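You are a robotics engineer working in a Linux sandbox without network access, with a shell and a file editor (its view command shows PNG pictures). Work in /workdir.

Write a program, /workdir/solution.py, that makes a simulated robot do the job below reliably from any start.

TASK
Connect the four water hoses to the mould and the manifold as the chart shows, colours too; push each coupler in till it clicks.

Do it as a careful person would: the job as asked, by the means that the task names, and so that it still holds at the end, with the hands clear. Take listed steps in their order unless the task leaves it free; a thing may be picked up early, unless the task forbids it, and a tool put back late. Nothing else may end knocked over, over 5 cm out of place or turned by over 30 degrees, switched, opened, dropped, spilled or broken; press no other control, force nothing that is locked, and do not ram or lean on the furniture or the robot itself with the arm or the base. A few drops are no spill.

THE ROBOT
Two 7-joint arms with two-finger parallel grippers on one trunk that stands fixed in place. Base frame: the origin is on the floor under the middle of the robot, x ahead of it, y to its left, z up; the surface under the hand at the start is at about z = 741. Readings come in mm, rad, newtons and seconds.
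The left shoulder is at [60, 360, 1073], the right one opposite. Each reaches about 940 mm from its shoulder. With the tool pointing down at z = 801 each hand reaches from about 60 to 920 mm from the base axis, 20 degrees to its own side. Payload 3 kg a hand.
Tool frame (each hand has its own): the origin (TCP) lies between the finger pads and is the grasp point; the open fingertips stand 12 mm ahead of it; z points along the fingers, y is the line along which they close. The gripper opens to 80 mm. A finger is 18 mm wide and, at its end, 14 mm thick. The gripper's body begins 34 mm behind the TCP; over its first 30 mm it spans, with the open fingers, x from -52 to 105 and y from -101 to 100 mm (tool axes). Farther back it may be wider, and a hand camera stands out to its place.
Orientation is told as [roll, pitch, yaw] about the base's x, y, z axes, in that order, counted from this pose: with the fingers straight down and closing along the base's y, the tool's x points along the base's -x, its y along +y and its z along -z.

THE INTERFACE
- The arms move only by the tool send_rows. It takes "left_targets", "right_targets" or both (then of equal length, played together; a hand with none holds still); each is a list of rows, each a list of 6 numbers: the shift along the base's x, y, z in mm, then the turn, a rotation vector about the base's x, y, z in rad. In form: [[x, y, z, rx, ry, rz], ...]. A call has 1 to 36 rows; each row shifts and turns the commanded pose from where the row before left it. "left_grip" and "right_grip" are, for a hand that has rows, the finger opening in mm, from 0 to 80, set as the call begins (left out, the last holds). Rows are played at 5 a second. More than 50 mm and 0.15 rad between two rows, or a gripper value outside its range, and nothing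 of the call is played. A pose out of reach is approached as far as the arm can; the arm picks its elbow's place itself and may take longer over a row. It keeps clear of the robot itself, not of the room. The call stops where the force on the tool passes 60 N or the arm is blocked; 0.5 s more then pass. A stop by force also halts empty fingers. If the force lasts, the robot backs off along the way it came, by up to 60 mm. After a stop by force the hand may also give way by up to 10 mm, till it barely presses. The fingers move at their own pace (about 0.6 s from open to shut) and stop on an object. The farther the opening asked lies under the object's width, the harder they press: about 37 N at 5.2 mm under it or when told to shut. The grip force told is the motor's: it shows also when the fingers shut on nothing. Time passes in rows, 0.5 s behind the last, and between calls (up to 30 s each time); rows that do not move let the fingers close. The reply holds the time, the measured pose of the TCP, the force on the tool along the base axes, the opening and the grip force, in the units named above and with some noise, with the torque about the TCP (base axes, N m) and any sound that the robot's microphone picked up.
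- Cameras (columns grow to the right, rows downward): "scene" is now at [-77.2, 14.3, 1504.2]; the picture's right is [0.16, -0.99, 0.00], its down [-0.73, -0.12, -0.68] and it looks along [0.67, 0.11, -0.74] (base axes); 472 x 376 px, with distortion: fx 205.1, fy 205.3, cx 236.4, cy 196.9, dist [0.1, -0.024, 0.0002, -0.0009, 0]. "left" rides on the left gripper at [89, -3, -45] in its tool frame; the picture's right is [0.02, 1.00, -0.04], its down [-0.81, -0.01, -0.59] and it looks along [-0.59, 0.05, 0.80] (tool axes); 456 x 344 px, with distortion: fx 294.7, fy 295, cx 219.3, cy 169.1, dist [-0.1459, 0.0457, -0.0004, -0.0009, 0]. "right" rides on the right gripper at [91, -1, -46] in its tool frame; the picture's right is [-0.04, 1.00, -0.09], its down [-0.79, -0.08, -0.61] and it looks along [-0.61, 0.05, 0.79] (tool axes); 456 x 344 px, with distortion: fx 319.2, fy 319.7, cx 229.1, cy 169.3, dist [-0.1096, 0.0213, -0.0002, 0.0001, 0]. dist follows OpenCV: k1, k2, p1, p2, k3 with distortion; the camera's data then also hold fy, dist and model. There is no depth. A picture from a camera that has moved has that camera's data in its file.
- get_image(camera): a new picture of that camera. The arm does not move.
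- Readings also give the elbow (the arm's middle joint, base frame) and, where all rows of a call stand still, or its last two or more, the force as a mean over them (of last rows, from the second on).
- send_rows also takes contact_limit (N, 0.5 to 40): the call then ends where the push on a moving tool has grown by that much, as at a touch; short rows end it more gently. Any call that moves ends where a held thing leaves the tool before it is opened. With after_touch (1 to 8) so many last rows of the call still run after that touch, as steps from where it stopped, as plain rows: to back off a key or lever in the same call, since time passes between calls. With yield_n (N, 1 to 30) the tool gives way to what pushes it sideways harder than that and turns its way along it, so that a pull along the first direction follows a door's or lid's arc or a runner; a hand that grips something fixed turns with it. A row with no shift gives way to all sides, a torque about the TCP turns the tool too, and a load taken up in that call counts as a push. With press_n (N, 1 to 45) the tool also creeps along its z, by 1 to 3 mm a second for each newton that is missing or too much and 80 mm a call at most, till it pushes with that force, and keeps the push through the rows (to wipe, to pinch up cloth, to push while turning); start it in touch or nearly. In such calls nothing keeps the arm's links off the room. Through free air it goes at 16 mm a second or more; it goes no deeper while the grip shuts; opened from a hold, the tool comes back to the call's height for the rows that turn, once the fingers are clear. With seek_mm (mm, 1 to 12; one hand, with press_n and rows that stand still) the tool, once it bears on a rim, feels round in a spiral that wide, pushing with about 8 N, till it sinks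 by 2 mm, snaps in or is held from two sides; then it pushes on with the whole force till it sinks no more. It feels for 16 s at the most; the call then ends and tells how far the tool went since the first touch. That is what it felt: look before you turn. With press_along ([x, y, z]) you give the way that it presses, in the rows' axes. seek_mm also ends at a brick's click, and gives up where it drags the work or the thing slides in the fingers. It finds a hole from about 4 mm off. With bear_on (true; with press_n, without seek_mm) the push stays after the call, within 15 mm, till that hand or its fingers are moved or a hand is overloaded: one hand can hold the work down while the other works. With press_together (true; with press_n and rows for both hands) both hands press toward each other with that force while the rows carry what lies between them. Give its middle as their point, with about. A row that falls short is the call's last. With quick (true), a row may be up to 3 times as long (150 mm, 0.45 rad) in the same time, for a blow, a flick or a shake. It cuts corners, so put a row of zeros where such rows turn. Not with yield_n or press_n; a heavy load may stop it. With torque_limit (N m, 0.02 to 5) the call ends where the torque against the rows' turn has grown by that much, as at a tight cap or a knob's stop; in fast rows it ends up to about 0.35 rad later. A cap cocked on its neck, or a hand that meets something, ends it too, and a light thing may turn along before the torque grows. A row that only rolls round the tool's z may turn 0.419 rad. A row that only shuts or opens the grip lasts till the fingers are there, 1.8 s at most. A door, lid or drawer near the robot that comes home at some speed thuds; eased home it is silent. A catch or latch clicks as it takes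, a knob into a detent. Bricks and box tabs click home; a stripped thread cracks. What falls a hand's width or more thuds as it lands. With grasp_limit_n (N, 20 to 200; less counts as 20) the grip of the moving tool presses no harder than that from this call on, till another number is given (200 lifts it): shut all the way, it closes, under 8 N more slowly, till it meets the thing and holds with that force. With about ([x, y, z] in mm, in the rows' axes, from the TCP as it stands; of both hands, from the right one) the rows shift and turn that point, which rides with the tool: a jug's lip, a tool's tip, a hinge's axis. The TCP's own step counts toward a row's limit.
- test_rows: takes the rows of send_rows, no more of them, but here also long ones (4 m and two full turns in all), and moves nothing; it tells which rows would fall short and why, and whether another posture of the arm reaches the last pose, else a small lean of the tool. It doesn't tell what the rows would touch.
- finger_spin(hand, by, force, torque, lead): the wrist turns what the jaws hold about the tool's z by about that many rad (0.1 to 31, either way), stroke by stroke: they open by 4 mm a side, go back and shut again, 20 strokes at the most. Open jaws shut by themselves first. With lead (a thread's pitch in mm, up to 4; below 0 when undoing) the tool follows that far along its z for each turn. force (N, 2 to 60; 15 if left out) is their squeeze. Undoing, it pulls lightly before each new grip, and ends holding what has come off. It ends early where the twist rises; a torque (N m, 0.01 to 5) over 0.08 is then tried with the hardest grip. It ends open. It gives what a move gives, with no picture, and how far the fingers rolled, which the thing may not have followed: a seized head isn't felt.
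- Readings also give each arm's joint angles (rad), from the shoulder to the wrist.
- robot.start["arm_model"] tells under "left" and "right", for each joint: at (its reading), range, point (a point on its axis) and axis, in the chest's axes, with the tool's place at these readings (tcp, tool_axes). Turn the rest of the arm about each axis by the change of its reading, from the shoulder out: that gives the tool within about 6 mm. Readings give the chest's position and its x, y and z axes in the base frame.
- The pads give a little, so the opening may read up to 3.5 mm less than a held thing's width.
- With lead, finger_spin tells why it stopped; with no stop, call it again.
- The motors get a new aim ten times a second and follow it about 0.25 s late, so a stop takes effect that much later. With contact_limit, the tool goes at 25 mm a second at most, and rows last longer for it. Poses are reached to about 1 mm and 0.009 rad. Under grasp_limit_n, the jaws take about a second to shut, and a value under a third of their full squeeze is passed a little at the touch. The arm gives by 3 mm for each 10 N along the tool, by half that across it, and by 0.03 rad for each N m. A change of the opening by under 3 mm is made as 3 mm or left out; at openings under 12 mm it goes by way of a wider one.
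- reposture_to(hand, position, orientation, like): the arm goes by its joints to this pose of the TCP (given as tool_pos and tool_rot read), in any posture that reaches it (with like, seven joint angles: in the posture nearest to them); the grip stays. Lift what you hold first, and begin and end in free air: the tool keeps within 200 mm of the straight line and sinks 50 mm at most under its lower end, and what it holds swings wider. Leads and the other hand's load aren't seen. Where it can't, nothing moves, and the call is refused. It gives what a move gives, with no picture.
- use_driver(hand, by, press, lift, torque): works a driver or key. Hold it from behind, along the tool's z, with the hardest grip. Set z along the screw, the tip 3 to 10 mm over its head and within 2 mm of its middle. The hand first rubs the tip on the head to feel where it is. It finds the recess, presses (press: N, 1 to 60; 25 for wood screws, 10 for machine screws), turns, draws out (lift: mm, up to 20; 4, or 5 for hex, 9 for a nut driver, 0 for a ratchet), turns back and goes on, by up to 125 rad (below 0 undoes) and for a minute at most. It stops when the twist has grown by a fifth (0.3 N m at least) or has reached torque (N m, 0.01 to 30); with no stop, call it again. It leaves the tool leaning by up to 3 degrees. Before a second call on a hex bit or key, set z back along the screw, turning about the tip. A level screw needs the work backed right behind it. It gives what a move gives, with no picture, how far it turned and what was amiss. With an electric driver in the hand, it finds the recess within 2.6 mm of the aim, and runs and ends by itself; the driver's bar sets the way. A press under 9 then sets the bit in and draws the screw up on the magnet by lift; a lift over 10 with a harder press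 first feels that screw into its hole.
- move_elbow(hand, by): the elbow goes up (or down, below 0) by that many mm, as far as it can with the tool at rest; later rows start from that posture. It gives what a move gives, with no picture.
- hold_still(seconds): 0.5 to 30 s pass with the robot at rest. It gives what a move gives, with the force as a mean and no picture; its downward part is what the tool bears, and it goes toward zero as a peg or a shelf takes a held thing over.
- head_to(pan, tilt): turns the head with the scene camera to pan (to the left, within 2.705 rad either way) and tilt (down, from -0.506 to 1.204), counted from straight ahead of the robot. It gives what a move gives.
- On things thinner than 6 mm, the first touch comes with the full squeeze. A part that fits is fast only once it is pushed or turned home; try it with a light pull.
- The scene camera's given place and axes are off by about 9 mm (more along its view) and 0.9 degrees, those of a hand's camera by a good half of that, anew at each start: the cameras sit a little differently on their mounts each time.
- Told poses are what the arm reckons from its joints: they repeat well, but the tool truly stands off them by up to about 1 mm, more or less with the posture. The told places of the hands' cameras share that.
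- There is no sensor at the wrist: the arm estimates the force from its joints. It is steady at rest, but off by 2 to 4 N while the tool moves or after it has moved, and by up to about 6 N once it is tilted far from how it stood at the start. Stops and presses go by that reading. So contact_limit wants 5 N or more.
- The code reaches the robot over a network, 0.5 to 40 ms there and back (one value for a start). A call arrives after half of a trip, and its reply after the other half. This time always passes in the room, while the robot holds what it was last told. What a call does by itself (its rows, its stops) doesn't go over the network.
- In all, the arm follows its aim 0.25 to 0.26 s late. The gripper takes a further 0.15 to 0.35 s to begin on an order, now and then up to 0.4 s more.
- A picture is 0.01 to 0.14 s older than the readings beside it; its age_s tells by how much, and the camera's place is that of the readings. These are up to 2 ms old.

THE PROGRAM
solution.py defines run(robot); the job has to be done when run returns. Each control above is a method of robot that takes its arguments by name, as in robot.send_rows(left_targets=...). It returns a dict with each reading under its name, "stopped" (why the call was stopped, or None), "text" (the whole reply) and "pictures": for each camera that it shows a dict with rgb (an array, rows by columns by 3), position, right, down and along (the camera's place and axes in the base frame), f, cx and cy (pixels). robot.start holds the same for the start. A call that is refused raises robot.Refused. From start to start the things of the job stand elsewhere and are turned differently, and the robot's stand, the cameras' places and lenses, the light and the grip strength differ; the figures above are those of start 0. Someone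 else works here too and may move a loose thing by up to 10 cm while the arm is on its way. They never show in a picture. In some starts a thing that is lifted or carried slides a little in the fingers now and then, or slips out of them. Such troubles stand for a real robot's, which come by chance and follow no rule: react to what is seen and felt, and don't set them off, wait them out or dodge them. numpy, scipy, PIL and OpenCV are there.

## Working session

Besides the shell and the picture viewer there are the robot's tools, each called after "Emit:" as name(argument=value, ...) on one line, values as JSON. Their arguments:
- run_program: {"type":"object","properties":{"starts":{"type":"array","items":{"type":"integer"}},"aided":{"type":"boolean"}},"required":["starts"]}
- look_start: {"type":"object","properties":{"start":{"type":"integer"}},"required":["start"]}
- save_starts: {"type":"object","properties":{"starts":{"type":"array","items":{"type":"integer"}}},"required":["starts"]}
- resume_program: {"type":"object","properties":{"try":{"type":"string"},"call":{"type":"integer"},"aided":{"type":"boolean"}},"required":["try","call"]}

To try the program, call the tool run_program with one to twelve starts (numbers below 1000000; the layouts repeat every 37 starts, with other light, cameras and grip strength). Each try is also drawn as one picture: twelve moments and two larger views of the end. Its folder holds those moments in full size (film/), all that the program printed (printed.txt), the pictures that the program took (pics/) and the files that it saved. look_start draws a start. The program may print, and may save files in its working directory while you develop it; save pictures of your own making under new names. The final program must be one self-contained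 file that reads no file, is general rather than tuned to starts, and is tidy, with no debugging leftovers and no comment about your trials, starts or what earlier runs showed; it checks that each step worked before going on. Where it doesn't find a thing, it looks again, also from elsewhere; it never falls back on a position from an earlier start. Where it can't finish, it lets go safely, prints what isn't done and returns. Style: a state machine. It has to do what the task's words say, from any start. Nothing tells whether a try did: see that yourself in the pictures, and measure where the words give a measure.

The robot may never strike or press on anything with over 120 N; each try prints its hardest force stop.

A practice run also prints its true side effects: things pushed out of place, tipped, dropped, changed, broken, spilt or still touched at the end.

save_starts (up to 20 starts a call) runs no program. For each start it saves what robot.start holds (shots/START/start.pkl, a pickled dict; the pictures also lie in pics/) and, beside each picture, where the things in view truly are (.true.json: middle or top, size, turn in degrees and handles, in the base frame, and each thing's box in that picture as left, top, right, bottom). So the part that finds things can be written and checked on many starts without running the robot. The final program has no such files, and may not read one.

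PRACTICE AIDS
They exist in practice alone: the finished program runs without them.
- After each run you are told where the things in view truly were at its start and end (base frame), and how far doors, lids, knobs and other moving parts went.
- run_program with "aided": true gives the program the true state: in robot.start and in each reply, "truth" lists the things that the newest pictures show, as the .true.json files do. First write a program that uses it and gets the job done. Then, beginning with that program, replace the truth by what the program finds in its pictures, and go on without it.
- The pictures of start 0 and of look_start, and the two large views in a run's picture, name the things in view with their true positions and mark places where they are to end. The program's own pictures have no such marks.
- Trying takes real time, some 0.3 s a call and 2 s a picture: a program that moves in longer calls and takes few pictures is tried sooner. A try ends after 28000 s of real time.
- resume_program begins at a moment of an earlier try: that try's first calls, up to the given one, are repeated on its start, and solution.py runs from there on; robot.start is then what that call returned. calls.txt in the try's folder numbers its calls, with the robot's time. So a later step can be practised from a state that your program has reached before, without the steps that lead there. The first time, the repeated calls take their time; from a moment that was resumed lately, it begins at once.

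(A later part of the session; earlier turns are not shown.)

```bash
cd /workdir && ls && wc -l src/*.py dev/*.py && cat build.sh && cat src/10_head.py src/20_picture.py src/30_arm.py
```

```text
__pycache__
base.py
build.sh
cam.py
dev
mont.py
pics
runs
shots
show.py
solution.py
src
start0
t1.py
t2.py
t3.py
v
   70 src/10_head.py
  125 src/20_picture.py
  166 src/30_arm.py
  131 src/40_ports.py
   59 src/45_chart.py
  116 src/50_coupler.py
  154 src/55_survey.py
  227 src/60_plan.py
  318 src/70_job.py
   42 dev/collect.py
   57 dev/hooks.py
   40 dev/lib.py
   20 dev/sv.py
 1525 total
#!/bin/sh
cd /workdir
if [ "$1" = final ]; then cat src/*.py > solution.py; else cat src/*.py dev/hooks.py $1 > solution.py; fi
python -m py_compile solution.py
"""Connect the four water hoses to the mould and the manifold as the chart shows.

The robot finds the ports, calibrates both hand cameras on their holes and reads
the chart.  Then it works through the couplers: survey the bench, pick a coupler
up, measure how it sits in the fingers, push it in till it snaps, let go.
Lengths are in mm and angles in rad, in the base frame unless said otherwise.
"""
import itertools
import re
from dataclasses import dataclass, replace

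import cv2
import numpy as np
from scipy import ndimage
from scipy.optimize import least_squares
from scipy.spatial import ConvexHull
from scipy.spatial.transform import Rotation

DEG = np.pi / 180
UP = np.array([0.0, 0.0, 1.0])
TOOL_DOWN = np.diag([-1.0, 1.0, -1.0])
COLOURS = ("blue", "red", "black")
HOSES = ("black", "black", "blue", "red")

ROUGH_BENCH_Z = 741.0       # only aims the first look
PORT_HEIGHT = 52.0          # of a port's axis over the bench
PORT_SPACING = 48.0
LABEL_RISE = 21.0           # from a manifold port up to its coloured label
BENCH_DEPTH = 280.0         # of bench in front of the ports
CHART_DEPTH, CHART_SPAN = 135.0, 370.0      # the chart stands behind this depth, within this span

# A coupler, along its axis from its middle.
TIP, HEX_FRONT, BAND_FRONT, BAND_REAR, HEX_REAR, TAIL = 25.4, 11.5, -5.4, -15.5, -18.5, -30.5
HEX_FLAT, HOSE_RADIUS = 8.5, 4.0    # how high a coupler's and a hose's axis lie
LINK, LONGEST_HOSE = 8.0, 450.0     # a hose is followed link by link


class Setback(Exception):
    """A step did not work; the job goes on from a new look."""


class GiveUp(Exception):
    """The job cannot be finished."""


def unit(v):
    return v / np.linalg.norm(v, axis=-1, keepdims=True)


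def wrap(angle):
    return (angle + np.pi) % (2 * np.pi) - np.pi


def direction(heading):
    return np.array([np.cos(heading), np.sin(heading), 0.0])


def heading_of(v):
    return float(np.arctan2(v[1], v[0]))


def ramp(x, low, high):
    """0 at low, 1 at high, linear between."""
    return np.clip((x - low) / (high - low), 0.0, 1.0)


def at_height(point, z):
    return np.array([point[0], point[1], z])


# ---------------------------------------------------------------- pictures

class Picture:
    """A hand camera's picture with its lens, its place and its colour maps."""

    def __init__(self, data, arm):
        self.arm = arm
        self.told_centre = np.array(data["position"], float)
        u, _, vt = np.linalg.svd(np.array([data["right"], data["down"], data["along"]], float))
        self.told_axes = u @ vt
        self.focal = np.array([data["f"], data.get("fy", data["f"])])
        self.middle = np.array([data["cx"], data["cy"]])
        self.dist = np.array(data.get("dist", np.zeros(5)), float)
        self.opening = arm.width
        raw = np.asarray(data["rgb"], np.float32) + 1
        self.size = np.array(raw.shape[1::-1])
        cast = np.median((raw / raw.mean(2, keepdims=True))[::4, ::4].reshape(-1, 3), axis=0)
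        self.rgb = raw / cast
        self.grey = self.rgb.mean(2)
        self.maps = self._colour_maps()

    def _colour_maps(self):
        smooth = cv2.GaussianBlur(self.rgb, (0, 0), 0.6)
        hue = cv2.cvtColor(smooth, cv2.COLOR_RGB2HSV)[..., 0]
        hue = np.where(hue > 300, hue - 360, hue)
        vivid = np.ptp(smooth, axis=2) / (smooth.max(2) + 12)
        maps = {"brass": ramp(vivid, 0.2, 0.42) * ramp(hue, 14, 24) * ramp(hue, 80, 62),
                "red": ramp(vivid, 0.25, 0.5) * ramp(hue, 24, 14),
                "blue": ramp(vivid, 0.2, 0.42) * ramp(hue, 175, 195) * ramp(hue, 275, 255)}
        span = 2 * int(16 * self.focal[0] / max(self.told_centre[2] - ROUGH_BENCH_Z, 90)) + 1
        around = cv2.morphologyEx(cv2.GaussianBlur(self.grey, (0, 0), 1), cv2.MORPH_CLOSE, np.ones((span, span)))
        maps["black"] = ramp(smooth.max(2) / around, 0.62, 0.42) * ramp(sum(maps.values()), 1, 0)
        return maps

    @property
    def centre(self):
        return self.told_centre + self.arm.mount_error[:3] @ self.told_axes

    @property
    def axes(self):
        return cv2.Rodrigues(self.arm.mount_error[3:])[0] @ self.told_axes

    def tool_frame(self):
        """The TCP and the tool's axes (as columns) when the picture was taken."""
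        axes = self.told_axes.T @ self.arm.camera_axes
        return self.told_centre - axes @ self.arm.camera_place, axes

    def project(self, points):
        local = (np.asarray(points, float) - self.centre) @ self.axes.T
        depth = np.maximum(local[..., 2], 1.0)
        x, y = np.clip(local[..., 0] / depth, -1.3, 1.3), np.clip(local[..., 1] / depth, -1.0, 1.0)
        k1, k2, p1, p2, k3 = self.dist
        r2 = x * x + y * y
        radial = 1 + r2 * (k1 + r2 * (k2 + r2 * k3))
        bent = np.stack([x * radial + 2 * p1 * x * y + p2 * (r2 + 2 * x * x),
                         y * radial + 2 * p2 * x * y + p1 * (r2 + 2 * y * y)], -1)
        return bent * self.focal + self.middle

    def rays(self, pixels):
        lens = np.array([[self.focal[0], 0, self.middle[0]], [0, self.focal[1], self.middle[1]], [0, 0, 1]])
        flat = cv2.undistortPoints(np.asarray(pixels, float).reshape(-1, 1, 2), lens, self.dist)[:, 0]
        return unit(np.c_[flat, np.ones(len(flat))] @ self.axes)

    def on_level(self, pixels, z):
        rays = self.rays(pixels)
        return self.centre + rays * (z - self.centre[2]) / rays[:, 2:]

    def shows(self, points, margin=0):
        pixels = self.project(points)
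        return np.all((pixels >= margin) & (pixels <= self.size - 1 - margin), axis=-1)

    def sample(self, image, points):
        """The image's values at a two-dimensional array of points in space."""
        return cv2.remap(image, self.project(points).astype(np.float32), None, cv2.INTER_LINEAR,
                         borderMode=cv2.BORDER_REPLICATE)

    def cover(self, solids):
        """1 where one of the convex solids, each given by its corners, lies in the picture."""
        mask = np.zeros(self.grey.shape, np.float32)
        for corners in solids:
            outline = np.concatenate([corners, (corners[:, None] + corners[None]).reshape(-1, 3) / 2])
            cv2.fillConvexPoly(mask, cv2.convexHull(self.project(outline).round().astype(np.int32)), 1.0)
        return mask

    def finger_cover(self):
        tcp, axes = self.tool_frame()
        gap = self.opening / 2
        parts = [box_corners((-10, 10), (gap - 1, gap + 16), (-10, 13)),
                 box_corners((-12, 12), (gap + 5, gap + 28), (-34, -6))]
        return self.cover([tcp + (part * [1, side, 1]) @ axes.T for part in parts for side in (1, -1)])


def box_corners(xs, ys, zs):
    return np.array(list(itertools.product(xs, ys, zs)), float)


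def plane_grid(origin, across, down, columns, rows):
    """Points origin + column * across + row * down, as an array of rows by columns."""
    return origin + np.asarray(columns)[None, :, None] * across + np.asarray(rows)[:, None, None] * down


def blob_centres(weight, least_area):
    _, _, stats, centres = cv2.connectedComponentsWithStats((weight > 0.5).astype(np.uint8))
    return centres[1:][stats[1:, cv2.CC_STAT_AREA] >= least_area]


def widened(mask, pixels):
    return cv2.distanceTransform((~mask).astype(np.uint8), cv2.DIST_L2, 5) <= pixels


def mean_under(image, mask):
    """The image's mean under the mask, for each place of the mask's corner."""
    return cv2.matchTemplate(image, (mask / mask.sum()).astype(np.float32), cv2.TM_CCORR)


def peaks(score, least, size):
    """(row, column) of the local maxima over least, the highest first."""
    found = np.argwhere((score >= ndimage.maximum_filter(score, size)) & (score > least))
    kept = []
    for place in sorted(found, key=lambda p: -score[tuple(p)]):
        if all(np.abs(place - other).max() > size / 2 for other in kept):
            kept.append(place)
    return kept


# ---------------------------------------------------------------- arms

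@dataclass
class Pose:
    """A place of the TCP with the tool's yaw (not wrapped) and pitch."""
    point: np.ndarray
    yaw: float
    pitch: float
    roll: float = 0.0

    @property
    def axes(self):
        return Rotation.from_euler("xyz", [self.roll, self.pitch, self.yaw]).as_matrix() @ TOOL_DOWN

    @property
    def vector(self):
        return np.r_[self.point, self.yaw, self.pitch, self.roll]

    def at(self, point):
        return Pose(np.asarray(point, float), self.yaw, self.pitch, self.roll)

    def shifted(self, shift):
        return self.at(self.point + shift)

    def row_to(self, other):
        return np.r_[other.point - self.point, Rotation.from_matrix(other.axes @ self.axes.T).as_rotvec()]


def poses_along(poses, step, turn):
    """The way through the poses, cut into pieces of at most step mm and turn rad."""
    way = [poses[0]]
    for start, end in zip(poses, poses[1:]):
        change = end.vector - start.vector
        count = int(np.ceil(max(np.linalg.norm(change[:3]) / step, np.abs(change[3:]).sum() / turn, 1)))
        way += [Pose(v[:3], *v[3:]) for v in np.linspace(start.vector, end.vector, count + 1)[1:]]
    return way


def rows_through(poses, step, turn):
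    way = poses_along(poses, step, turn)
    return [start.row_to(end).tolist() for start, end in zip(way, way[1:])]


def box_shell(xs, ys, zs):
    """Points on the faces of a box, about 10 mm apart."""
    points = box_corners(*(np.linspace(low, high, int((high - low) // 10) + 2) for low, high in (xs, ys, zs)))
    return points[np.any((points == points.min(0)) | (points == points.max(0)), axis=1)]


class Arm:
    """One arm with its gripper and camera."""

    REST = [[0.0] * 6]

    def __init__(self, robot, name, sounds):
        self.robot, self.name, self.sounds = robot, name, sounds
        self.side = 1 if name == "left" else -1
        self.reply = robot.start
        self.aim = Pose(np.zeros(3), 0.0, 0.0)
        self.aim = self.pose
        self.mount_error = np.zeros(6)
        first = Picture(robot.start["pictures"][name], self)
        self.camera_axes = first.told_axes @ self.aim.axes
        self.camera_place = (first.told_centre - self.aim.point) @ self.aim.axes
        self.body = np.concatenate([box_shell((-22, 22), (-101, 101), (-95, -34)),
                                    box_shell((-52, -25), (-16, 16), (-80, -43)),
                                    box_shell((22, 80), (-16, 16), (-70, -61)),
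                                    self.camera_place + box_shell((-15, 15), (-2, 24), (-29, -3)) @ self.camera_axes])

        model = robot.start["arm_model"][name]
        shoulder, elbow, wrist = np.array(model["point"], float)[[0, 3, 4]]
        self.shoulder = robot.start["chest position"] + shoulder @ np.array(robot.start["chest axes"])
        self.span = np.linalg.norm(elbow - shoulder) + np.linalg.norm(wrist - elbow)
        self.wrist = (wrist - model["tcp"]) @ self.aim.axes

    def reading(self, what):
        return np.array(self.reply[f"{self.name}_{what}"], float)

    @property
    def pose(self):
        roll, pitch, yaw = self.reading("tool_rot")
        return Pose(self.reading("tool_pos"), self.aim.yaw + wrap(yaw - self.aim.yaw), pitch, roll)

    @property
    def width(self):
        return float(self.reading("width"))

    @property
    def force(self):
        return self.reading("force")

    def facing(self, point, heading, lean):
        """The pose with the camera ahead along heading and the hand leaning back."""
        return Pose(np.asarray(point, float), heading - self.side * np.pi, lean)

    def heading(self, pose):
        return pose.yaw + self.side * np.pi

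    def outline(self, pose, opening):
        """Points on the hand's surface."""
        gap = opening / 2
        fingers = np.r_[box_corners((-9, 9), np.linspace(-gap - 14, gap + 14, 8), (0, 12)),
                        box_corners((-11, 11), np.linspace(-gap - 26, gap + 26, 9), (-22, -10))]
        return pose.point + np.r_[self.body, fingers] @ pose.axes.T

    def within_reach(self, pose):
        """A quick guess; can_go asks the robot."""
        x, y, z = (self.shoulder - pose.point) @ pose.axes
        return np.hypot(np.hypot(x, y) - np.hypot(*self.wrist[:2]), z - self.wrist[2]) < self.span - 12

    def _take(self, reply):
        self.reply = reply
        self.sounds += re.findall("snap|pop", str(reply.get("heard", "")))

    def play(self, rows, grip=None, **options):
        """Send rows; False if the robot stopped them."""
        if grip is not None:
            options[f"{self.name}_grip"] = float(grip)
        for first in range(0, len(rows), 36):
            self._take(self.robot.send_rows(**{f"{self.name}_targets": rows[first:first + 36]}, **options))
            if self.reply["stopped"]:
                return False
        return True

    def go(self, *poses, step=45.0, turn=0.14, **options):
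        """Move through the poses; True if the tool has arrived at the last."""
        for pose in poses:
            rows = rows_through([self.pose, pose], step, turn)
            free = self.play(rows, **options)
            self.aim = Pose(pose.point, (self.aim.yaw + pose.yaw) / 2, pose.pitch)
            miss = self.pose.row_to(pose)
            if not free or np.linalg.norm(miss[:3]) > 6 or np.linalg.norm(miss[3:]) > 0.05:
                self.aim = self.pose
                return False
            self.aim = pose
        return True

    def must_go(self, *poses, **options):
        if not self.go(*poses, **options):
            raise Setback(f"the {self.name} hand did not arrive ({self.reply['stopped'] or 'fell short'})")

    def trim(self, tolerance=0.5):
        """Take out what is left between the tool's pose and its aim."""
        for _ in range(4):
            miss = self.pose.row_to(self.aim)
            if np.linalg.norm(miss[:3]) < tolerance and np.linalg.norm(miss[3:]) < 0.012:
                break
            self.play([(0.8 * miss).tolist()] + self.REST)

    def can_go(self, *poses):
        path = [self.aim, *poses]
        rows = next(r for r in (rows_through(path, 80.0 * k, 0.3 * k) for k in range(1, 12)) if len(r) <= 36)
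        try:
            return "fall short" not in self.robot.test_rows(**{f"{self.name}_targets": rows})["text"]
        except self.robot.Refused:
            return False

        self.play(self.REST * 5, grip=opening)
        return self.width

    def look(self):
        self.play(self.REST)
        return Picture(self.robot.get_image(camera=self.name)["pictures"][self.name], self)
```

```bash
cd /workdir && cat src/40_ports.py src/50_coupler.py
```

```text
# ---------------------------------------------------------------- ports

def find_port_row(picture):
    """Rough places of six brass sockets in an evenly spaced row, from left to right, or None."""
    blobs = blob_centres(cv2.morphologyEx(picture.maps["brass"], cv2.MORPH_CLOSE, np.ones((3, 3))), 20)
    if len(blobs) < 6:
        return None
    points = picture.on_level(blobs, ROUGH_BENCH_Z + PORT_HEIGHT)
    best, best_miss = None, 7.0
    for left, right in itertools.permutations(points, 2):
        span = left - right
        if span[1] > abs(span[0]) and abs(np.linalg.norm(span) / (5 * PORT_SPACING) - 1) < 0.18:
            row = np.linspace(left, right, 6)
            miss = np.linalg.norm(row[:, None] - points, axis=2).min(1).max()
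            if miss < best_miss:
                best, best_miss = row, miss
    return best


def find_sockets(picture, middle, left, half_width):
    """Brass rings round a hole in the upright plane through middle, the clearest first."""
    columns, rows = np.arange(-half_width - 9, half_width + 9.1, 0.5), np.arange(-27, 27.1, 0.5)
    grid = plane_grid(middle, left, UP, columns, rows)
    brass = picture.sample(picture.maps["brass"], grid) * picture.shows(grid)
    shine = brass * picture.sample(picture.grey, grid)
    radius = np.hypot(*np.meshgrid(*[np.arange(-9, 9.1, 0.5)] * 2))
    ring, hole = (radius > 6) & (radius < 8.6), radius < 4
    score = mean_under(brass, ring) * (1 - mean_under(shine, hole) / (mean_under(shine, ring) + 1))
    return [grid[row + 18, column + 18] for row, column in peaks(score, 0.4, 50)]


def locate_hole(picture, guess, left):
    """The pixel of a port's centre, about which its face is symmetric, or None."""
    sockets = find_sockets(picture, guess, left, 16) if picture.shows(guess, 8) else []
    if not sockets:
        return None
    angles = np.arange(32) * np.pi / 16
    rings = np.arange(3, 7.1, 0.4)[:, None, None] * (np.outer(np.cos(angles), left) + np.outer(np.sin(angles), UP))

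    def colours(shift):
        pixels = picture.project(sockets[0] + shift[0] * left + shift[1] * UP + rings)
        return np.stack([ndimage.map_coordinates(picture.rgb[..., k], [pixels[..., 1], pixels[..., 0]], order=1,
                                                 output=float) for k in range(3)], -1)

    def asymmetry(shift):
        seen = colours(shift)
        return (seen[:, :16] - seen[:, 16:]).ravel()

    fit = least_squares(asymmetry, np.zeros(2), loss="soft_l1", f_scale=8, max_nfev=25)
    contrast = colours(fit.x).mean(1).std(0).mean() + 1
    if np.sqrt(np.mean(fit.fun ** 2)) > 0.7 * contrast or np.linalg.norm(fit.x) > 4:
        return None
    return picture.project(sockets[0] + fit.x[0] * left + fit.x[1] * UP)


def adjust(points, sightings, arms):
    """Fit the ports' places and the cameras' mount errors to (picture, port index, pixel) sightings."""
    spread = np.tile([5.0, 5.0, 5.0, 0.01, 0.01, 0.01], len(arms))
    count = len(spread)

    def misses(x):
        for arm, error in zip(arms, x[:count].reshape(-1, 6)):
            arm.mount_error = error.copy()
        places = x[count:].reshape(-1, 3)
        seen = [picture.project(places[index]) - pixel for picture, index, pixel in sightings]
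        off_row = Station(places).local(places)[:, [0, 2]] - [0, PORT_HEIGHT]
        return np.r_[np.ravel(seen) / 0.25, x[:count] / spread, (places - points).ravel() / 30, off_row.ravel() / 0.3]

    start = np.r_[np.ravel([arm.mount_error for arm in arms]), points.ravel()]
    fit = least_squares(misses, start, loss="soft_l1", f_scale=1.5, max_nfev=30,
                        x_scale=np.r_[spread, np.full(points.size, 5.0)])
    pixel_misses = np.linalg.norm(misses(fit.x)[:2 * len(sightings)].reshape(-1, 2), axis=1) * 0.25
    return fit.x[count:].reshape(-1, 3), pixel_misses


def label_colour(picture, port, left):
    """'blue' or 'red' if such a label is over the port, else None."""
    patch = plane_grid(port + LABEL_RISE * UP, left, UP, np.arange(-22, 23), np.arange(-5, 6))
    share = {colour: picture.sample(picture.maps[colour], patch).mean() for colour in ("blue", "red")}
    colour = max(share, key=share.get)
    return colour if share[colour] > 0.25 else None


class Station:
    """The ports, and their frame: x into the mould, y to the left, z up from the bench."""

    def __init__(self, ports):
        self.ports = ports
        self.left = unit(at_height(np.linspace(1, -1, 6) @ ports[:6], 0.0))
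        self.inward = np.cross(self.left, UP)
        self.heading = heading_of(self.inward)
        self.axes = np.array([self.inward, self.left, UP])
        self.origin = ports[:6].mean(0) - PORT_HEIGHT * UP
        self.port_ys = self.local(ports)[:, 1]

    @property
    def bench_z(self):
        return self.origin[2]

    def local(self, points):
        return (np.asarray(points, float) - self.origin) @ self.axes.T

    def world(self, points):
        return self.origin + np.asarray(points, float) @ self.axes

    def seated_tail(self, port):
        """Where the hose leaves a coupler that sits in the port."""
        return self.ports[port] + (TAIL - HEX_FRONT) * self.inward

    def boxes(self, seated=()):
        """The mould, the manifold, its feed pipes and the ports, each as its local x, y and z ranges."""
        mould, manifold = self.port_ys[:6], self.port_ys[6:]
        boxes = [((8, 128), (mould.min() - 48, mould.max() + 48), (0, 120)),
                 ((8, 96), (manifold.min() - 32, manifold.max() + 32), (0, 84))]
        boxes += [((40, 136), (y - 10, y + 10), (0, 132)) for y in manifold]
        boxes += [((-48 if port in seated else 0, 20), (y - 10, y + 10), (42, 62))
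                  for port, y in enumerate(self.port_ys)]
        return np.array(boxes, float)

    def cover(self, picture, seated):
        """1 where these parts hide the bench in the picture."""
        return picture.cover([self.world(box_corners(*box)) for box in self.boxes(seated) + [-2, 2]])

    def room(self, points, seated):
        """How far the points keep from these parts, from what lies under them and from the chart behind."""
        boxes = np.r_[self.boxes(seated), [((CHART_DEPTH, 999), (-CHART_SPAN, CHART_SPAN), (0, 290))]]
        boxes[:, 2, 0] = -99
        local = self.local(points).reshape(-1, 1, 3)
        return np.maximum(boxes[..., 0] - local, local - boxes[..., 1]).max(2).min()


# ---------------------------------------------------------------- couplers

@dataclass(eq=False)
class Coupler:
    """A coupler's middle, the heading and rise of its spigot, its roll and its size."""
    colour: str
    centre: np.ndarray
    heading: float
    rise: float = 0.0
    roll: float = 0.0
    scale: float = 1.0

    # Ferrule, collar, band, nut and spigot: number of sides, 1 for brass, profile as (along, radius).
    PARTS = ((12, 0, ((TAIL, 5.3), (HEX_REAR, 5.3))),
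             (6, 1, ((HEX_REAR, 8.0), (BAND_REAR, 9.8))),
             (6, 0, ((BAND_REAR, 10.4), (BAND_FRONT, 10.4))),
             (6, 1, ((BAND_FRONT, 9.8), (HEX_FRONT - 0.9, 9.8), (HEX_FRONT, 8.9))),
             (16, 1, ((HEX_FRONT, 4.3), (TIP - 1, 4.3), (TIP, 3.3))))

    @property
    def axes(self):
        return Rotation.from_euler("xyz", [self.roll, -self.rise, self.heading]).as_matrix()

    def point(self, along):
        return self.centre + self.scale * np.multiply.outer(along, self.axes[:, 0])

    def carried(self, start, end):
        """Where it comes to be when the hand takes it from one pose to another."""
        turn = end.axes @ start.axes.T
        roll, dip, heading = Rotation.from_matrix(turn @ self.axes).as_euler("xyz")
        return replace(self, centre=end.point + turn @ (self.centre - start.point), heading=heading, rise=-dip,
                       roll=roll)

    def varied(self, change):
        """Changed by (forward, leftward, up, heading, rise, roll, scale)."""
        shift = change[0] * direction(self.heading) + change[1] * direction(self.heading + np.pi / 2) + change[2] * UP
        return Coupler(self.colour, self.centre + shift, *(change[3:] + [self.heading, self.rise, self.roll, self.scale]))

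    def brass(self, picture, pixels, blur):
        """How much of its brass is to be seen at the picture's pixels."""
        axes = self.axes * self.scale
        viewer = (picture.centre - self.centre) @ axes[:, 0]
        image = np.zeros(len(pixels))
        far_first = sorted(self.PARTS, key=lambda part: -max(part[2][0][0] - viewer, viewer - part[2][-1][0]))
        for sides, brass, profile in far_first:
            angles = np.arange(sides * len(profile)) * 2 * np.pi / sides
            along, radius = np.repeat(profile, sides, axis=0).T
            corners = np.c_[along, radius * np.cos(angles), radius * np.sin(angles)]
            edges = ConvexHull(picture.project(self.centre + corners @ axes.T), qhull_options="QJ").equations
            inside = ramp((edges[:, :2] @ pixels.T + edges[:, 2:]).max(0), 1.6 * blur, -1.6 * blur)
            image += inside * (brass - image)
        return image


def coupler_view(picture, coupler, blur, play):
    """(picture, pixels, brass seen) round a coupler that may be play mm off, without fingers and other things."""
    outline = coupler.centre + box_corners((TAIL, TIP + 16), (-22, 22), (-14, 14)) @ coupler.axes.T
    near = picture.cover([outline]) > 0.5
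    own = np.zeros(near.shape, bool)
    own[near] = coupler.brass(picture, np.argwhere(near)[:, ::-1], 1.0) > 0.5
    reach = play * picture.focal[0] / np.linalg.norm(coupler.centre - picture.centre)
    other_brass = ndimage.binary_opening((picture.maps["brass"] > 0.5) & ~widened(own, reach), iterations=2)
    hoses = sum(picture.maps[colour] for colour in ("red", "blue") if colour != coupler.colour)
    usable = near & (picture.finger_cover() + hoses < 0.5) & ~widened(other_brass, reach + 2 * blur)
    rows, columns = np.argwhere(usable[::2, ::2]).T * 2
    return picture, np.c_[columns, rows], cv2.GaussianBlur(picture.maps["brass"], (0, 0), blur)[rows, columns]


def fit_coupler(guess, pictures, spread):
    """Fit a coupler to pictures, with spread as the doubt in each of the guess's figures.

    Returns it with how well it matches the worst picture, from 0 to 1.
    """
    spread, change, coupler = np.asarray(spread, float), np.zeros(7), guess
    for blur, play in ((3.5, 4.5), (1.3, 2.0)):
        views = [coupler_view(picture, coupler, blur, play) for picture in pictures]

        def misses(x):
            trial = guess.varied(x * spread)
            return np.concatenate([x] + [trial.brass(picture, pixels, blur) - seen for picture, pixels, seen in views])

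        change = least_squares(misses, change, max_nfev=12, ftol=1e-3).x
        coupler = guess.varied(change * spread)
    drawn = [(coupler.brass(picture, pixels, blur), seen) for picture, pixels, seen in views]
    return coupler, min(np.minimum(*pair).sum() / (np.maximum(*pair).sum() + 5) for pair in drawn)


def find_couplers(picture, z, hidden):
    """(score, coupler) for the couplers that lie level at height z, outside the hidden pixels."""
    brass = picture.maps["brass"] * (1 - hidden)
    stride = max(1, round(1.6 * picture.focal[0] / (picture.centre[2] - z)))
    pixels = np.argwhere(brass[::stride, ::stride] > 0.6)[:, ::-1] * stride
    if len(pixels) == 0:
        return []
    centres = picture.on_level(pixels[::len(pixels) // 4000 + 1], z)
    headings = np.arange(48) * np.pi / 24

    def share(image, alongs, acrosses):
        offsets = box_corners(alongs, acrosses, [0])
        turned = np.concatenate([Rotation.from_euler("z", heading).apply(offsets) for heading in headings])
        return picture.sample(image, centres[:, None] + turned).reshape(len(centres), len(headings), -1).mean(2)

    shape = (0.3 * share(brass, (-3, 3, 9), (-6, 0, 6)) + 0.3 * share(brass, (14, 18, 22), (-2, 2))
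             - 0.25 * share(brass, (15.5, 22), (-8.5, 8.5)) - 0.15 * share(brass, (-2, 7), (-13, 13))
             - 0.2 * share(brass, (-11, 30), (-2, 2)))
    scores = np.array([shape + 0.3 * share(picture.maps[colour], (-13, -9), (-5, 0, 5))
                       + 0.1 * share(picture.maps[colour], (-35, -40, -45), [0]) for colour in COLOURS])
    found = []
    for place in np.argsort(-scores.max((0, 2))):
        colour, heading = np.unravel_index(scores[:, place].argmax(), (len(COLOURS), len(headings)))
        score = scores[colour, place, heading]
        if score > 0.55 and all(np.linalg.norm(centres[place] - other.centre) > 15 for _, other in found):
            found.append((score, Coupler(COLOURS[colour], centres[place], headings[heading])))
    return found
```

```bash
cd /workdir && cat src/55_survey.py src/60_plan.py
```

```text
# ---------------------------------------------------------------- the bench

@dataclass(eq=False)
class LooseEnd:
    """A coupler that is not plugged in, its hose from there on, and the port that holds the other end."""
    coupler: Coupler
    hose: np.ndarray
    anchor: int = None
    in_sight: bool = True


def coupler_at_end(colour, hose):
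    """The coupler that must lie at the last point of a hose."""
    heading = heading_of(hose[-1] - hose[max(-len(hose), -4)])
    return Coupler(colour, hose[-1] - TAIL * direction(heading) + (HEX_FLAT - HOSE_RADIUS) * UP, heading)


def locate_hose(pictures, colour, piece, bench_z):
    """The shift that brings a short piece of hose to where the pictures show it, or None."""
    across = unit(np.cross(UP, piece[-1] - piece[0]))
    lowest = bench_z + HOSE_RADIUS - piece[:, 2].mean()
    shifts = plane_grid(np.zeros(3), across, UP, np.arange(-14, 15), np.arange(max(lowest, -30), 30)).reshape(-1, 3)
    score = np.min([picture.sample(cv2.GaussianBlur(picture.maps[colour], (0, 0), 3.5), piece + shifts[:, None]).mean(1)
                    for picture in pictures], axis=0)
    return shifts[score.argmax()] if score.max() > 0.5 else None


def seat_gap(picture, station, port, colour):
    """How far a coupler of this colour stands out from its seat in the port, or None if there is none."""
    gaps = np.arange(-3, 15, 0.25)

    def share(name, rear, front):
        top = station.ports[port] + 7.5 * UP - HEX_FRONT * station.inward
        strips = [plane_grid(top + aside * station.left, station.inward, -station.inward,
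                             np.arange(rear, front, 0.5), gaps) for aside in (-3, 0, 3)]
        return np.mean([picture.sample(picture.maps[name], strip).mean(1) for strip in strips], axis=0)

    score = (share("brass", BAND_FRONT, BAND_FRONT + 10) + share(colour, BAND_REAR, BAND_FRONT)
             - share("brass", BAND_REAR, BAND_FRONT))
    return gaps[score > score.max() - 0.05].mean() if score.max() > 1.2 else None


class BenchMap:
    """What lies on the bench, from pictures taken from above: colour maps and loose couplers."""

    CELL = 1.5
    CORNER = np.array([-390.0, -780.0])
    EXTENT = np.array([640.0, 1380.0])

    def __init__(self, pictures, station, seated):
        self.station = station
        xs, ys = (np.arange(low, low + size, self.CELL) for low, size in zip(self.CORNER, self.EXTENT))
        grid = plane_grid(station.world([0, 0, HOSE_RADIUS]), station.left, station.inward, ys, xs)
        self.maps = {name: np.zeros(grid.shape[:2], np.float32) for name in pictures[0].maps}
        nearest, found, self.views = np.full(grid.shape[:2], np.inf), [], []
        for picture in pictures:
            hidden = np.maximum(station.cover(picture, seated), cv2.dilate(picture.finger_cover(), np.ones((15, 15))))
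            clear = np.pad(1 - hidden[2:-2, 2:-2], 2)
            self.views.append((picture, {colour: np.dstack([cv2.GaussianBlur(picture.maps[colour], (0, 0), 1.3) * clear,
                                                            clear]) for colour in COLOURS}))
            layers = picture.sample(np.dstack([picture.maps[name] for name in self.maps]), grid)
            distance = np.linalg.norm(grid - picture.centre, axis=2)
            better = (distance < nearest) & picture.shows(grid) & (picture.sample(hidden, grid) < 0.1)
            nearest[better] = distance[better]
            for index, name in enumerate(self.maps):
                self.maps[name][better] = layers[better, index]
            found += [(score - np.linalg.norm((coupler.centre - picture.centre)[:2]) / 1500, coupler)
                      for score, coupler in find_couplers(picture, station.bench_z + HEX_FLAT, hidden)]
        self.maps["anything"] = np.minimum(sum(self.maps.values()), 1)

        self.couplers = []
        for _, coupler in sorted(found, key=lambda entry: -entry[0]):
            known = [other.colour for other in self.couplers] + list(seated.values())
            on_map = np.all(np.abs(station.local(coupler.centre)[:2] - self.CORNER - self.EXTENT / 2) < self.EXTENT / 2)
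            if on_map and known.count(coupler.colour) < 2 * HOSES.count(coupler.colour) and not any(
                    self._same(coupler, other) for other in self.couplers):
                self.couplers.append(coupler)

    @staticmethod
    def _same(one, other):
        alike = one.colour == other.colour and abs(wrap(one.heading - other.heading)) < 20 * DEG
        return np.linalg.norm(one.centre - other.centre) < (17 if alike else 14)

    def value(self, name, points):
        cells = (self.station.local(points)[..., :2] - self.CORNER) / self.CELL
        return ndimage.map_coordinates(self.maps[name], np.moveaxis(cells, -1, 0), order=1)

    def ink(self, colour, points):
        """How well the pictures that see these points agree that a hose of this colour is there."""
        total = np.zeros((len(points), 2))
        for picture, layers in self.views:
            if np.linalg.norm((points[0] - picture.centre)[:2]) < 480:
                total += picture.sample(layers[colour], points[None])[0]
        return total[:, 0] / np.maximum(total[:, 1], 0.5)

    def trace(self, colour, start, heading):
        """Follow a hose through space from start along heading to its end; points every LINK mm."""
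        turns, climbs = (v.ravel() for v in np.meshgrid(np.arange(-24, 25, 4) * DEG, (0.0, -3.0, 3.0)))
        effort = 0.4 + 2.5 * turns ** 2 + 0.01 * np.abs(climbs)
        lowest = self.station.bench_z + HOSE_RADIUS
        paths, headings, scores = start[None, None], np.array([heading]), np.zeros(1)
        best, best_score = None, -np.inf
        for count in range(int(LONGEST_HOSE / LINK)):
            parent, choice = np.divmod(np.arange(len(paths) * len(turns)), len(turns))
            ahead = headings[parent] + turns[choice]
            points = paths[parent, -1] + np.c_[LINK * np.cos(ahead), LINK * np.sin(ahead), climbs[choice]]
            points[:, 2] = np.maximum(points[:, 2], lowest)
            fresh = np.linalg.norm(paths[:, :-4] - paths[:, -1:], axis=2).min(1, initial=99) > 6
            total = (scores[parent] + self.ink(colour, points) * fresh[parent] - effort[choice]
                     - (points[:, 2] - lowest) / 1500)
            order = np.argsort(-total)[:2000]
            cells = np.c_[points[order] // 3, ahead[order] // (10 * DEG)]
            kept = order[np.sort(np.unique(cells, axis=0, return_index=True)[1])[:250]]
            paths = np.concatenate([paths[parent[kept]], points[kept, None]], axis=1)
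            headings, scores = ahead[kept], total[kept]
            if scores[0] > best_score or count < 4:
                best, best_score = paths[0], scores[0]
            elif scores[0] < best_score - 3:
                break
        return best

    def loose_ends(self, colour, anchors, free_hoses):
        """The loose ends of one colour: one for each of the anchor ports and two for each free hose."""
        couplers = [coupler for coupler in self.couplers if coupler.colour == colour]
        tails = {coupler: coupler.point(TAIL) for coupler in couplers}
        hoses = {coupler: self.trace(colour, tails[coupler], coupler.heading + np.pi) for coupler in couplers}
        tails.update({port: self.station.seated_tail(port) for port in anchors})

        def distances(coupler, other):
            return np.linalg.norm((hoses[coupler] - tails[other])[:, :2], axis=1)

        def gap(pair):
            if None in pair:
                return 70.0
            return min(distances(one, other).min() for one, other in (pair, pair[::-1]) if one in hoses)

        count = len(anchors)
        padded = couplers + [None] * (count + 2 * free_hoses - len(couplers))
        pairings = [list(zip(order, anchors)) + list(zip(order[count::2], order[count + 1::2]))
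                    for order in itertools.permutations(padded)]
        ends = []
        for pair in min(pairings, key=lambda pairs: sum(map(gap, pairs))):
            anchor = pair[1] if pair[1] in anchors else None
            for one, other in (pair, pair[::-1]):
                if one in hoses:
                    last = distances(one, other).argmin() if gap(pair) < 30 else len(hoses[one])
                    ends.append(LooseEnd(one, hoses[one][:max(last, 20) + 1], anchor))
                elif one is None and other is not None:
                    hose = hoses[other] if anchor is None else self.trace(colour, tails[other],
                                                                          self.station.heading + np.pi)
                    ends.append(LooseEnd(coupler_at_end(colour, hose), hose[::-1], anchor, in_sight=False))
        return ends


# ---------------------------------------------------------------- choosing the next move

GRIP_BACK, GRIP_RISE, GRIP_OPENING = 4.0, 7.3, 29.0     # the TCP from a coupler's middle; the open fingers
LEANS = (25 * DEG, 33 * DEG)
CARRY_HEIGHT, CHECK_HEIGHT, CHECK_DEPTH = 115.0, 80.0, 125.0
LANES = (150.0, 200.0, 250.0)       # how far in front of the ports a hose is towed
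ROOM = 7.0                          # that the hand keeps from fixed parts


@dataclass(eq=False)
class Move:
    """Take hold at grasp and follow route: to plug the coupler into port, or with no port only to shift it."""
    cost: float
    end: LooseEnd
    arm: Arm
    grasp: Pose
    route: list
    port: int = None
    link: int = None        # where the hose is held, if not by its coupler
    opening: float = GRIP_OPENING


def grip_on(arm, coupler, lean, near_heading):
    """The pose that grips a coupler, with the wrist turned as near to near_heading as may be."""
    point = coupler.centre - GRIP_BACK * direction(coupler.heading) + GRIP_RISE * UP
    return arm.facing(point, near_heading + wrap(coupler.heading - near_heading), lean + coupler.rise)


def towed(hose, track):
    """Where a hose lies after its first point was led along the track."""
    chain = [complex(x, y) for x, y, _ in hose]
    for x, y, _ in track:
        chain[0] = complex(x, y)
        for k in range(1, len(chain)):
            link = chain[k] - chain[k - 1]
            if abs(link) <= LINK:
                break
            chain[k] = chain[k - 1] + link * LINK / abs(link)
    return np.c_[np.real(chain), np.imag(chain), hose[:, 2]]


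class Planner:
    """Ranks the moves that the bench allows."""

    def __init__(self, station, circuit, seated, arms, bench, failures):
        self.station, self.seated, self.arms, self.bench, self.failures = station, seated, arms, bench, failures
        self.mates = {a: b for _, *ports in circuit for a, b in (ports, ports[::-1])}
        self.free_ports, self.ends, self.missing = {}, [], 0
        for colour in COLOURS:
            ports = [port for link in circuit if link[0] == colour for port in link[1:] if port not in seated]
            anchors = [self.mates[port] for port in ports if self.mates[port] in seated]
            self.free_ports[colour] = [port for port in ports if self.mates[port] not in seated]
            ends = bench.loose_ends(colour, anchors, len(self.free_ports[colour]) // 2)
            self.missing += len(ports) - sum(end.in_sight for end in ends)
            self.ends += ends

    def moves(self):
        """Moves, the best first: a begun hose before the others, the long ones before the black, right before left."""
        def turn_of(end):
            on_left = self.station.local(end.hose)[:, 1].mean() > 0
            return 0 if end.anchor is not None else 1 if end.coupler.colour != "black" else 2 + on_left

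        for _, group in itertools.groupby(sorted(self.ends, key=turn_of), key=turn_of):
            ends = list(group)
            for propose in (self.plugs, self.shifts):
                yield from sorted((move for end in ends for move in propose(end)), key=lambda move: move.cost)[:12]

    def ports_for(self, end):
        return self.free_ports[end.coupler.colour] if end.anchor is None else [self.mates[end.anchor]]

    def room(self, arm, pose, opening, also_seated=()):
        return self.station.room(arm.outline(pose, opening), [*self.seated, *also_seated])

    def clutter(self, pose, opening, own):
        """The area in mm2 that other things take up under and between the fingers; own is (points, radius) pairs."""
        spots = plane_grid(pose.point, direction(pose.yaw), direction(pose.yaw + np.pi / 2), np.arange(-14, 15, 2),
                           np.arange(-opening / 2 - 15, opening / 2 + 16, 2)).reshape(-1, 3)
        for points, radius in own:
            spots = spots[np.linalg.norm((spots[:, None] - points)[..., :2], axis=2).min(1) > radius]
        return 4 * self.bench.value("anything", spots).sum()

    def failed_before(self, grasp):
        return sum(np.linalg.norm(grasp.point - point) < 15 for point in self.failures)

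    def plug_pose(self, arm, port, lean, heading):
        middle = self.station.ports[port] + (12 - HEX_FRONT) * self.station.inward
        return grip_on(arm, Coupler("", middle, heading), lean, heading)

    def turn_to_plug(self, coupler, hose, anchor):
        """The turn of a hose's second coupler that leaves the hose in a plain arc, without a loop."""
        steps = np.diff(np.r_[hose[::3], [self.station.ports[anchor]]], axis=0)
        headings = np.r_[coupler.heading + np.pi, np.arctan2(steps[:, 1], steps[:, 0]), self.station.heading]
        side = np.sign(self.station.port_ys[self.mates[anchor]] - self.station.port_ys[anchor])
        return wrap(np.diff(headings)).sum() - side * np.pi

    def leash(self, end, link=0):
        """How far from its anchor port this point of the hose may be taken."""
        if end.anchor is None:
            return np.inf
        rest = np.linalg.norm((end.hose[-1] - self.station.seated_tail(end.anchor))[:2])
        return (len(end.hose) - 1 - link) * LINK + rest - 35

    def route(self, arm, grasp, goal, lane, end, link=0, overshoot=0.0):
        """Poses that lead from grasp out to the lane and along it to goal."""
        (x, y, _), (goal_x, goal_y, _) = self.station.local([grasp.point, goal.point])
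        entry = np.array([min(x, -lane), y, CARRY_HEIGHT])
        if end.anchor is not None:
            tail_x, tail_y, _ = self.station.local(self.station.seated_tail(end.anchor))
            reach = entry - [tail_x, tail_y, CARRY_HEIGHT]
            entry -= reach * max(0.0, 1 - self.leash(end, link) / np.linalg.norm(reach))
        route = [grasp.shifted(45 * UP), grasp.at(self.station.world(entry))]
        if lane > LANES[0] or overshoot:
            route.append(goal.at(self.station.world([min(goal_x, -lane), goal_y + overshoot, CARRY_HEIGHT])))
        return route + [goal.at(self.station.world([goal_x, goal_y, CARRY_HEIGHT])), goal]

    def is_passable(self, move):
        """Whether the hand gets along the route; the first lift is made higher if that helps."""
        for lift in (45.0, CARRY_HEIGHT):
            move.route[0] = move.grasp.shifted(lift * UP)
            if all(self.room(move.arm, pose, 20) > ROOM - 2 for pose in poses_along(move.route, 15, 0.15)):
                return True
        return False

    def awkwardness(self, coupler, end, ports, also_seated=()):
        """How bad a place this would be for a coupler that is still to be plugged into one of the ports."""
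        grips = [(arm, grip_on(arm, coupler, LEANS[0], 0.0)) for arm in self.arms]
        served = any(arm.within_reach(grip) and arm.within_reach(self.plug_pose(arm, port, LEANS[0], 0.0))
                     for arm, grip in grips for port in ports)
        arm, grip = grips[0]
        gone = [(end.hose, 9), (end.coupler.point(np.array([-15, 0, 15])), 16),
                (coupler_at_end("", end.hose).point(np.array([-15, 0, 15])), 18)]
        return (2.0 * (not served) + 1.5 * ramp(self.room(arm, grip, GRIP_OPENING, also_seated), 35, 0)
                + ramp(self.clutter(grip, 70, gone), 0, 300)
                + ramp(-self.station.local(coupler.centre)[0], BENCH_DEPTH - 40, BENCH_DEPTH))

    def coupler_grasps(self, end):
        """(cost, arm, grasp) for the arms that can take the coupler as it lies."""
        own = [(end.coupler.point(np.arange(TAIL, TIP, 4)), 14.5)]
        for arm in self.arms if end.in_sight else ():
            for lean in LEANS:
                grasp = grip_on(arm, end.coupler, lean, self.station.heading)
                clutter = self.clutter(grasp, GRIP_OPENING, own)
                if (clutter < 40 and arm.within_reach(grasp) and self.room(arm, grasp, GRIP_OPENING) > ROOM
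                        and self.failed_before(grasp) < 2):
                    stretch = np.linalg.norm(grasp.point - arm.shoulder)
                    yield clutter / 80 + stretch / 1000 + self.failed_before(grasp), arm, grasp
                    break

    def hose_grasps(self, end):
        """(cost, arm, grasp, link, opening) for the best holds on the hose near its coupler."""
        holds = [(link * LINK / 100 + abs(lean) / 20 + abs(skew) / 40, link, lean * DEG, skew * DEG)
                 for link in range(3, min(len(end.hose) - 3, 36), 2) for lean in (0, 15, -15, 30)
                 for skew in (0, 25, -25, 50, -50)]
        for cost, link, lean, skew in sorted(holds):
            if self.leash(end, link) < 70:
                continue
            along = heading_of(end.hose[link - 2] - end.hose[link + 2])
            opening = 24 + 30 * abs(np.tan(skew))
            for arm, heading in itertools.product(self.arms, (along + skew, along + skew + np.pi)):
                heading = arm.side * 2.0 + wrap(heading - arm.side * 2.0)
                height = 0.5 + 12 * np.cos(lean) + 9 * abs(np.sin(lean))
                grasp = arm.facing(at_height(end.hose[link], self.station.bench_z + height), heading, lean)
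                if arm.within_reach(grasp) and self.room(arm, grasp, opening) > ROOM:
                    clutter = self.clutter(grasp, opening, [(end.hose[max(link - 7, 0):link + 8], 9)])
                    stretch = np.linalg.norm(grasp.point - arm.shoulder)
                    if clutter < 40 and not self.failed_before(grasp):
                        yield cost + clutter / 80 + stretch / 1000, arm, grasp, link, opening

    def plugs(self, end):
        """Moves that plug this end in."""
        for (cost, arm, grasp), port in itertools.product(self.coupler_grasps(end), self.ports_for(end)):
            plug = self.plug_pose(arm, port, grasp.pitch, self.station.heading)
            if not arm.within_reach(plug):
                continue
            cost += np.linalg.norm(plug.point - arm.shoulder) / 1000 + np.linalg.norm(plug.point - grasp.point) / 400
            goal = plug.at(self.station.world([-CHECK_DEPTH, self.station.port_ys[port], CHECK_HEIGHT]))
            if end.anchor is not None:
                grasp = replace(grasp, yaw=goal.yaw - self.turn_to_plug(end.coupler, end.hose, end.anchor))
                yield Move(cost, end, arm, grasp, self.route(arm, grasp, goal, LANES[0], end), port)
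                continue
            side = np.sign(self.station.port_ys[self.mates[port]] - self.station.port_ys[port])
            options = []
            for lane, overshoot in [(lane, 0.0) for lane in LANES] + [(LANES[1], side * by) for by in (150, 300)]:
                route = self.route(arm, grasp, goal, lane, end, overshoot=overshoot)
                tails = [pose.point + (TAIL + GRIP_BACK) * direction(arm.heading(pose))
                         for pose in poses_along([grasp, *route, plug], 12, 1)]
                hose = towed(end.hose, tails)
                other = coupler_at_end("", hose)
                turn = abs(self.turn_to_plug(other, hose[::-1], port))
                if all(map(arm.within_reach, route)):
                    options.append((self.awkwardness(other, end, [self.mates[port]], [port]) + lane / 600
                                    + abs(overshoot) / 300 + 1.5 * ramp(turn, 150 * DEG, 250 * DEG), route))
            if options:
                extra, route = min(options, key=lambda option: option[0])
                yield Move(cost + extra, end, arm, grasp, route, port)

    def shifts(self, end):
        """Moves that bring this end to where it can be taken and plugged in."""
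        holds = [(cost, arm, grasp, None, GRIP_OPENING) for cost, arm, grasp in self.coupler_grasps(end)]
        ports = self.ports_for(end)
        for cost, arm, grasp, link, opening in holds + list(itertools.islice(self.hose_grasps(end), 6)):
            x, y, z = self.station.local(grasp.point)
            turn = wrap(self.station.heading - end.coupler.heading)
            if end.anchor is not None:
                turn = self.turn_to_plug(end.coupler, end.hose, end.anchor)
            turn = np.clip(turn, -2.0, 2.0) if link is None else 0.0
            options = []
            for depth, aside in itertools.product((140, 175, 210, 245), range(-400, 401, 40)):
                goal = Pose(self.station.world([-depth, y + aside, z + 4]), grasp.yaw + turn, grasp.pitch)
                travel = np.linalg.norm(goal.point - grasp.point)
                pull = 0 if end.anchor is None else np.linalg.norm(goal.point - self.station.seated_tail(end.anchor))
                if (travel < 40 or pull > self.leash(end, link or 0) - 20 * abs(turn) or not arm.within_reach(goal)
                        or abs(y + aside + 90) > 560 or self.room(arm, goal, opening) < ROOM):
                    continue
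                route = self.route(arm, grasp, goal, LANES[0], end, link or 0)
                places = [end.coupler.carried(grasp, goal)] if link is None or link < 12 else []
                if link is not None:
                    track = [pose.point for pose in poses_along([grasp, *route], 12, 1)]
                    places.append(coupler_at_end("", towed(end.hose[link::-1], track)))
                away = np.linalg.norm(self.station.ports[ports] - places[-1].centre, axis=1).min()
                options.append((2 * np.mean([self.awkwardness(place, end, ports) for place in places])
                                + travel / 600 + away / 800, route))
            if options:
                extra, route = min(options, key=lambda option: option[0])
                yield Move(cost + extra, end, arm, grasp, route, None, link, opening)
```

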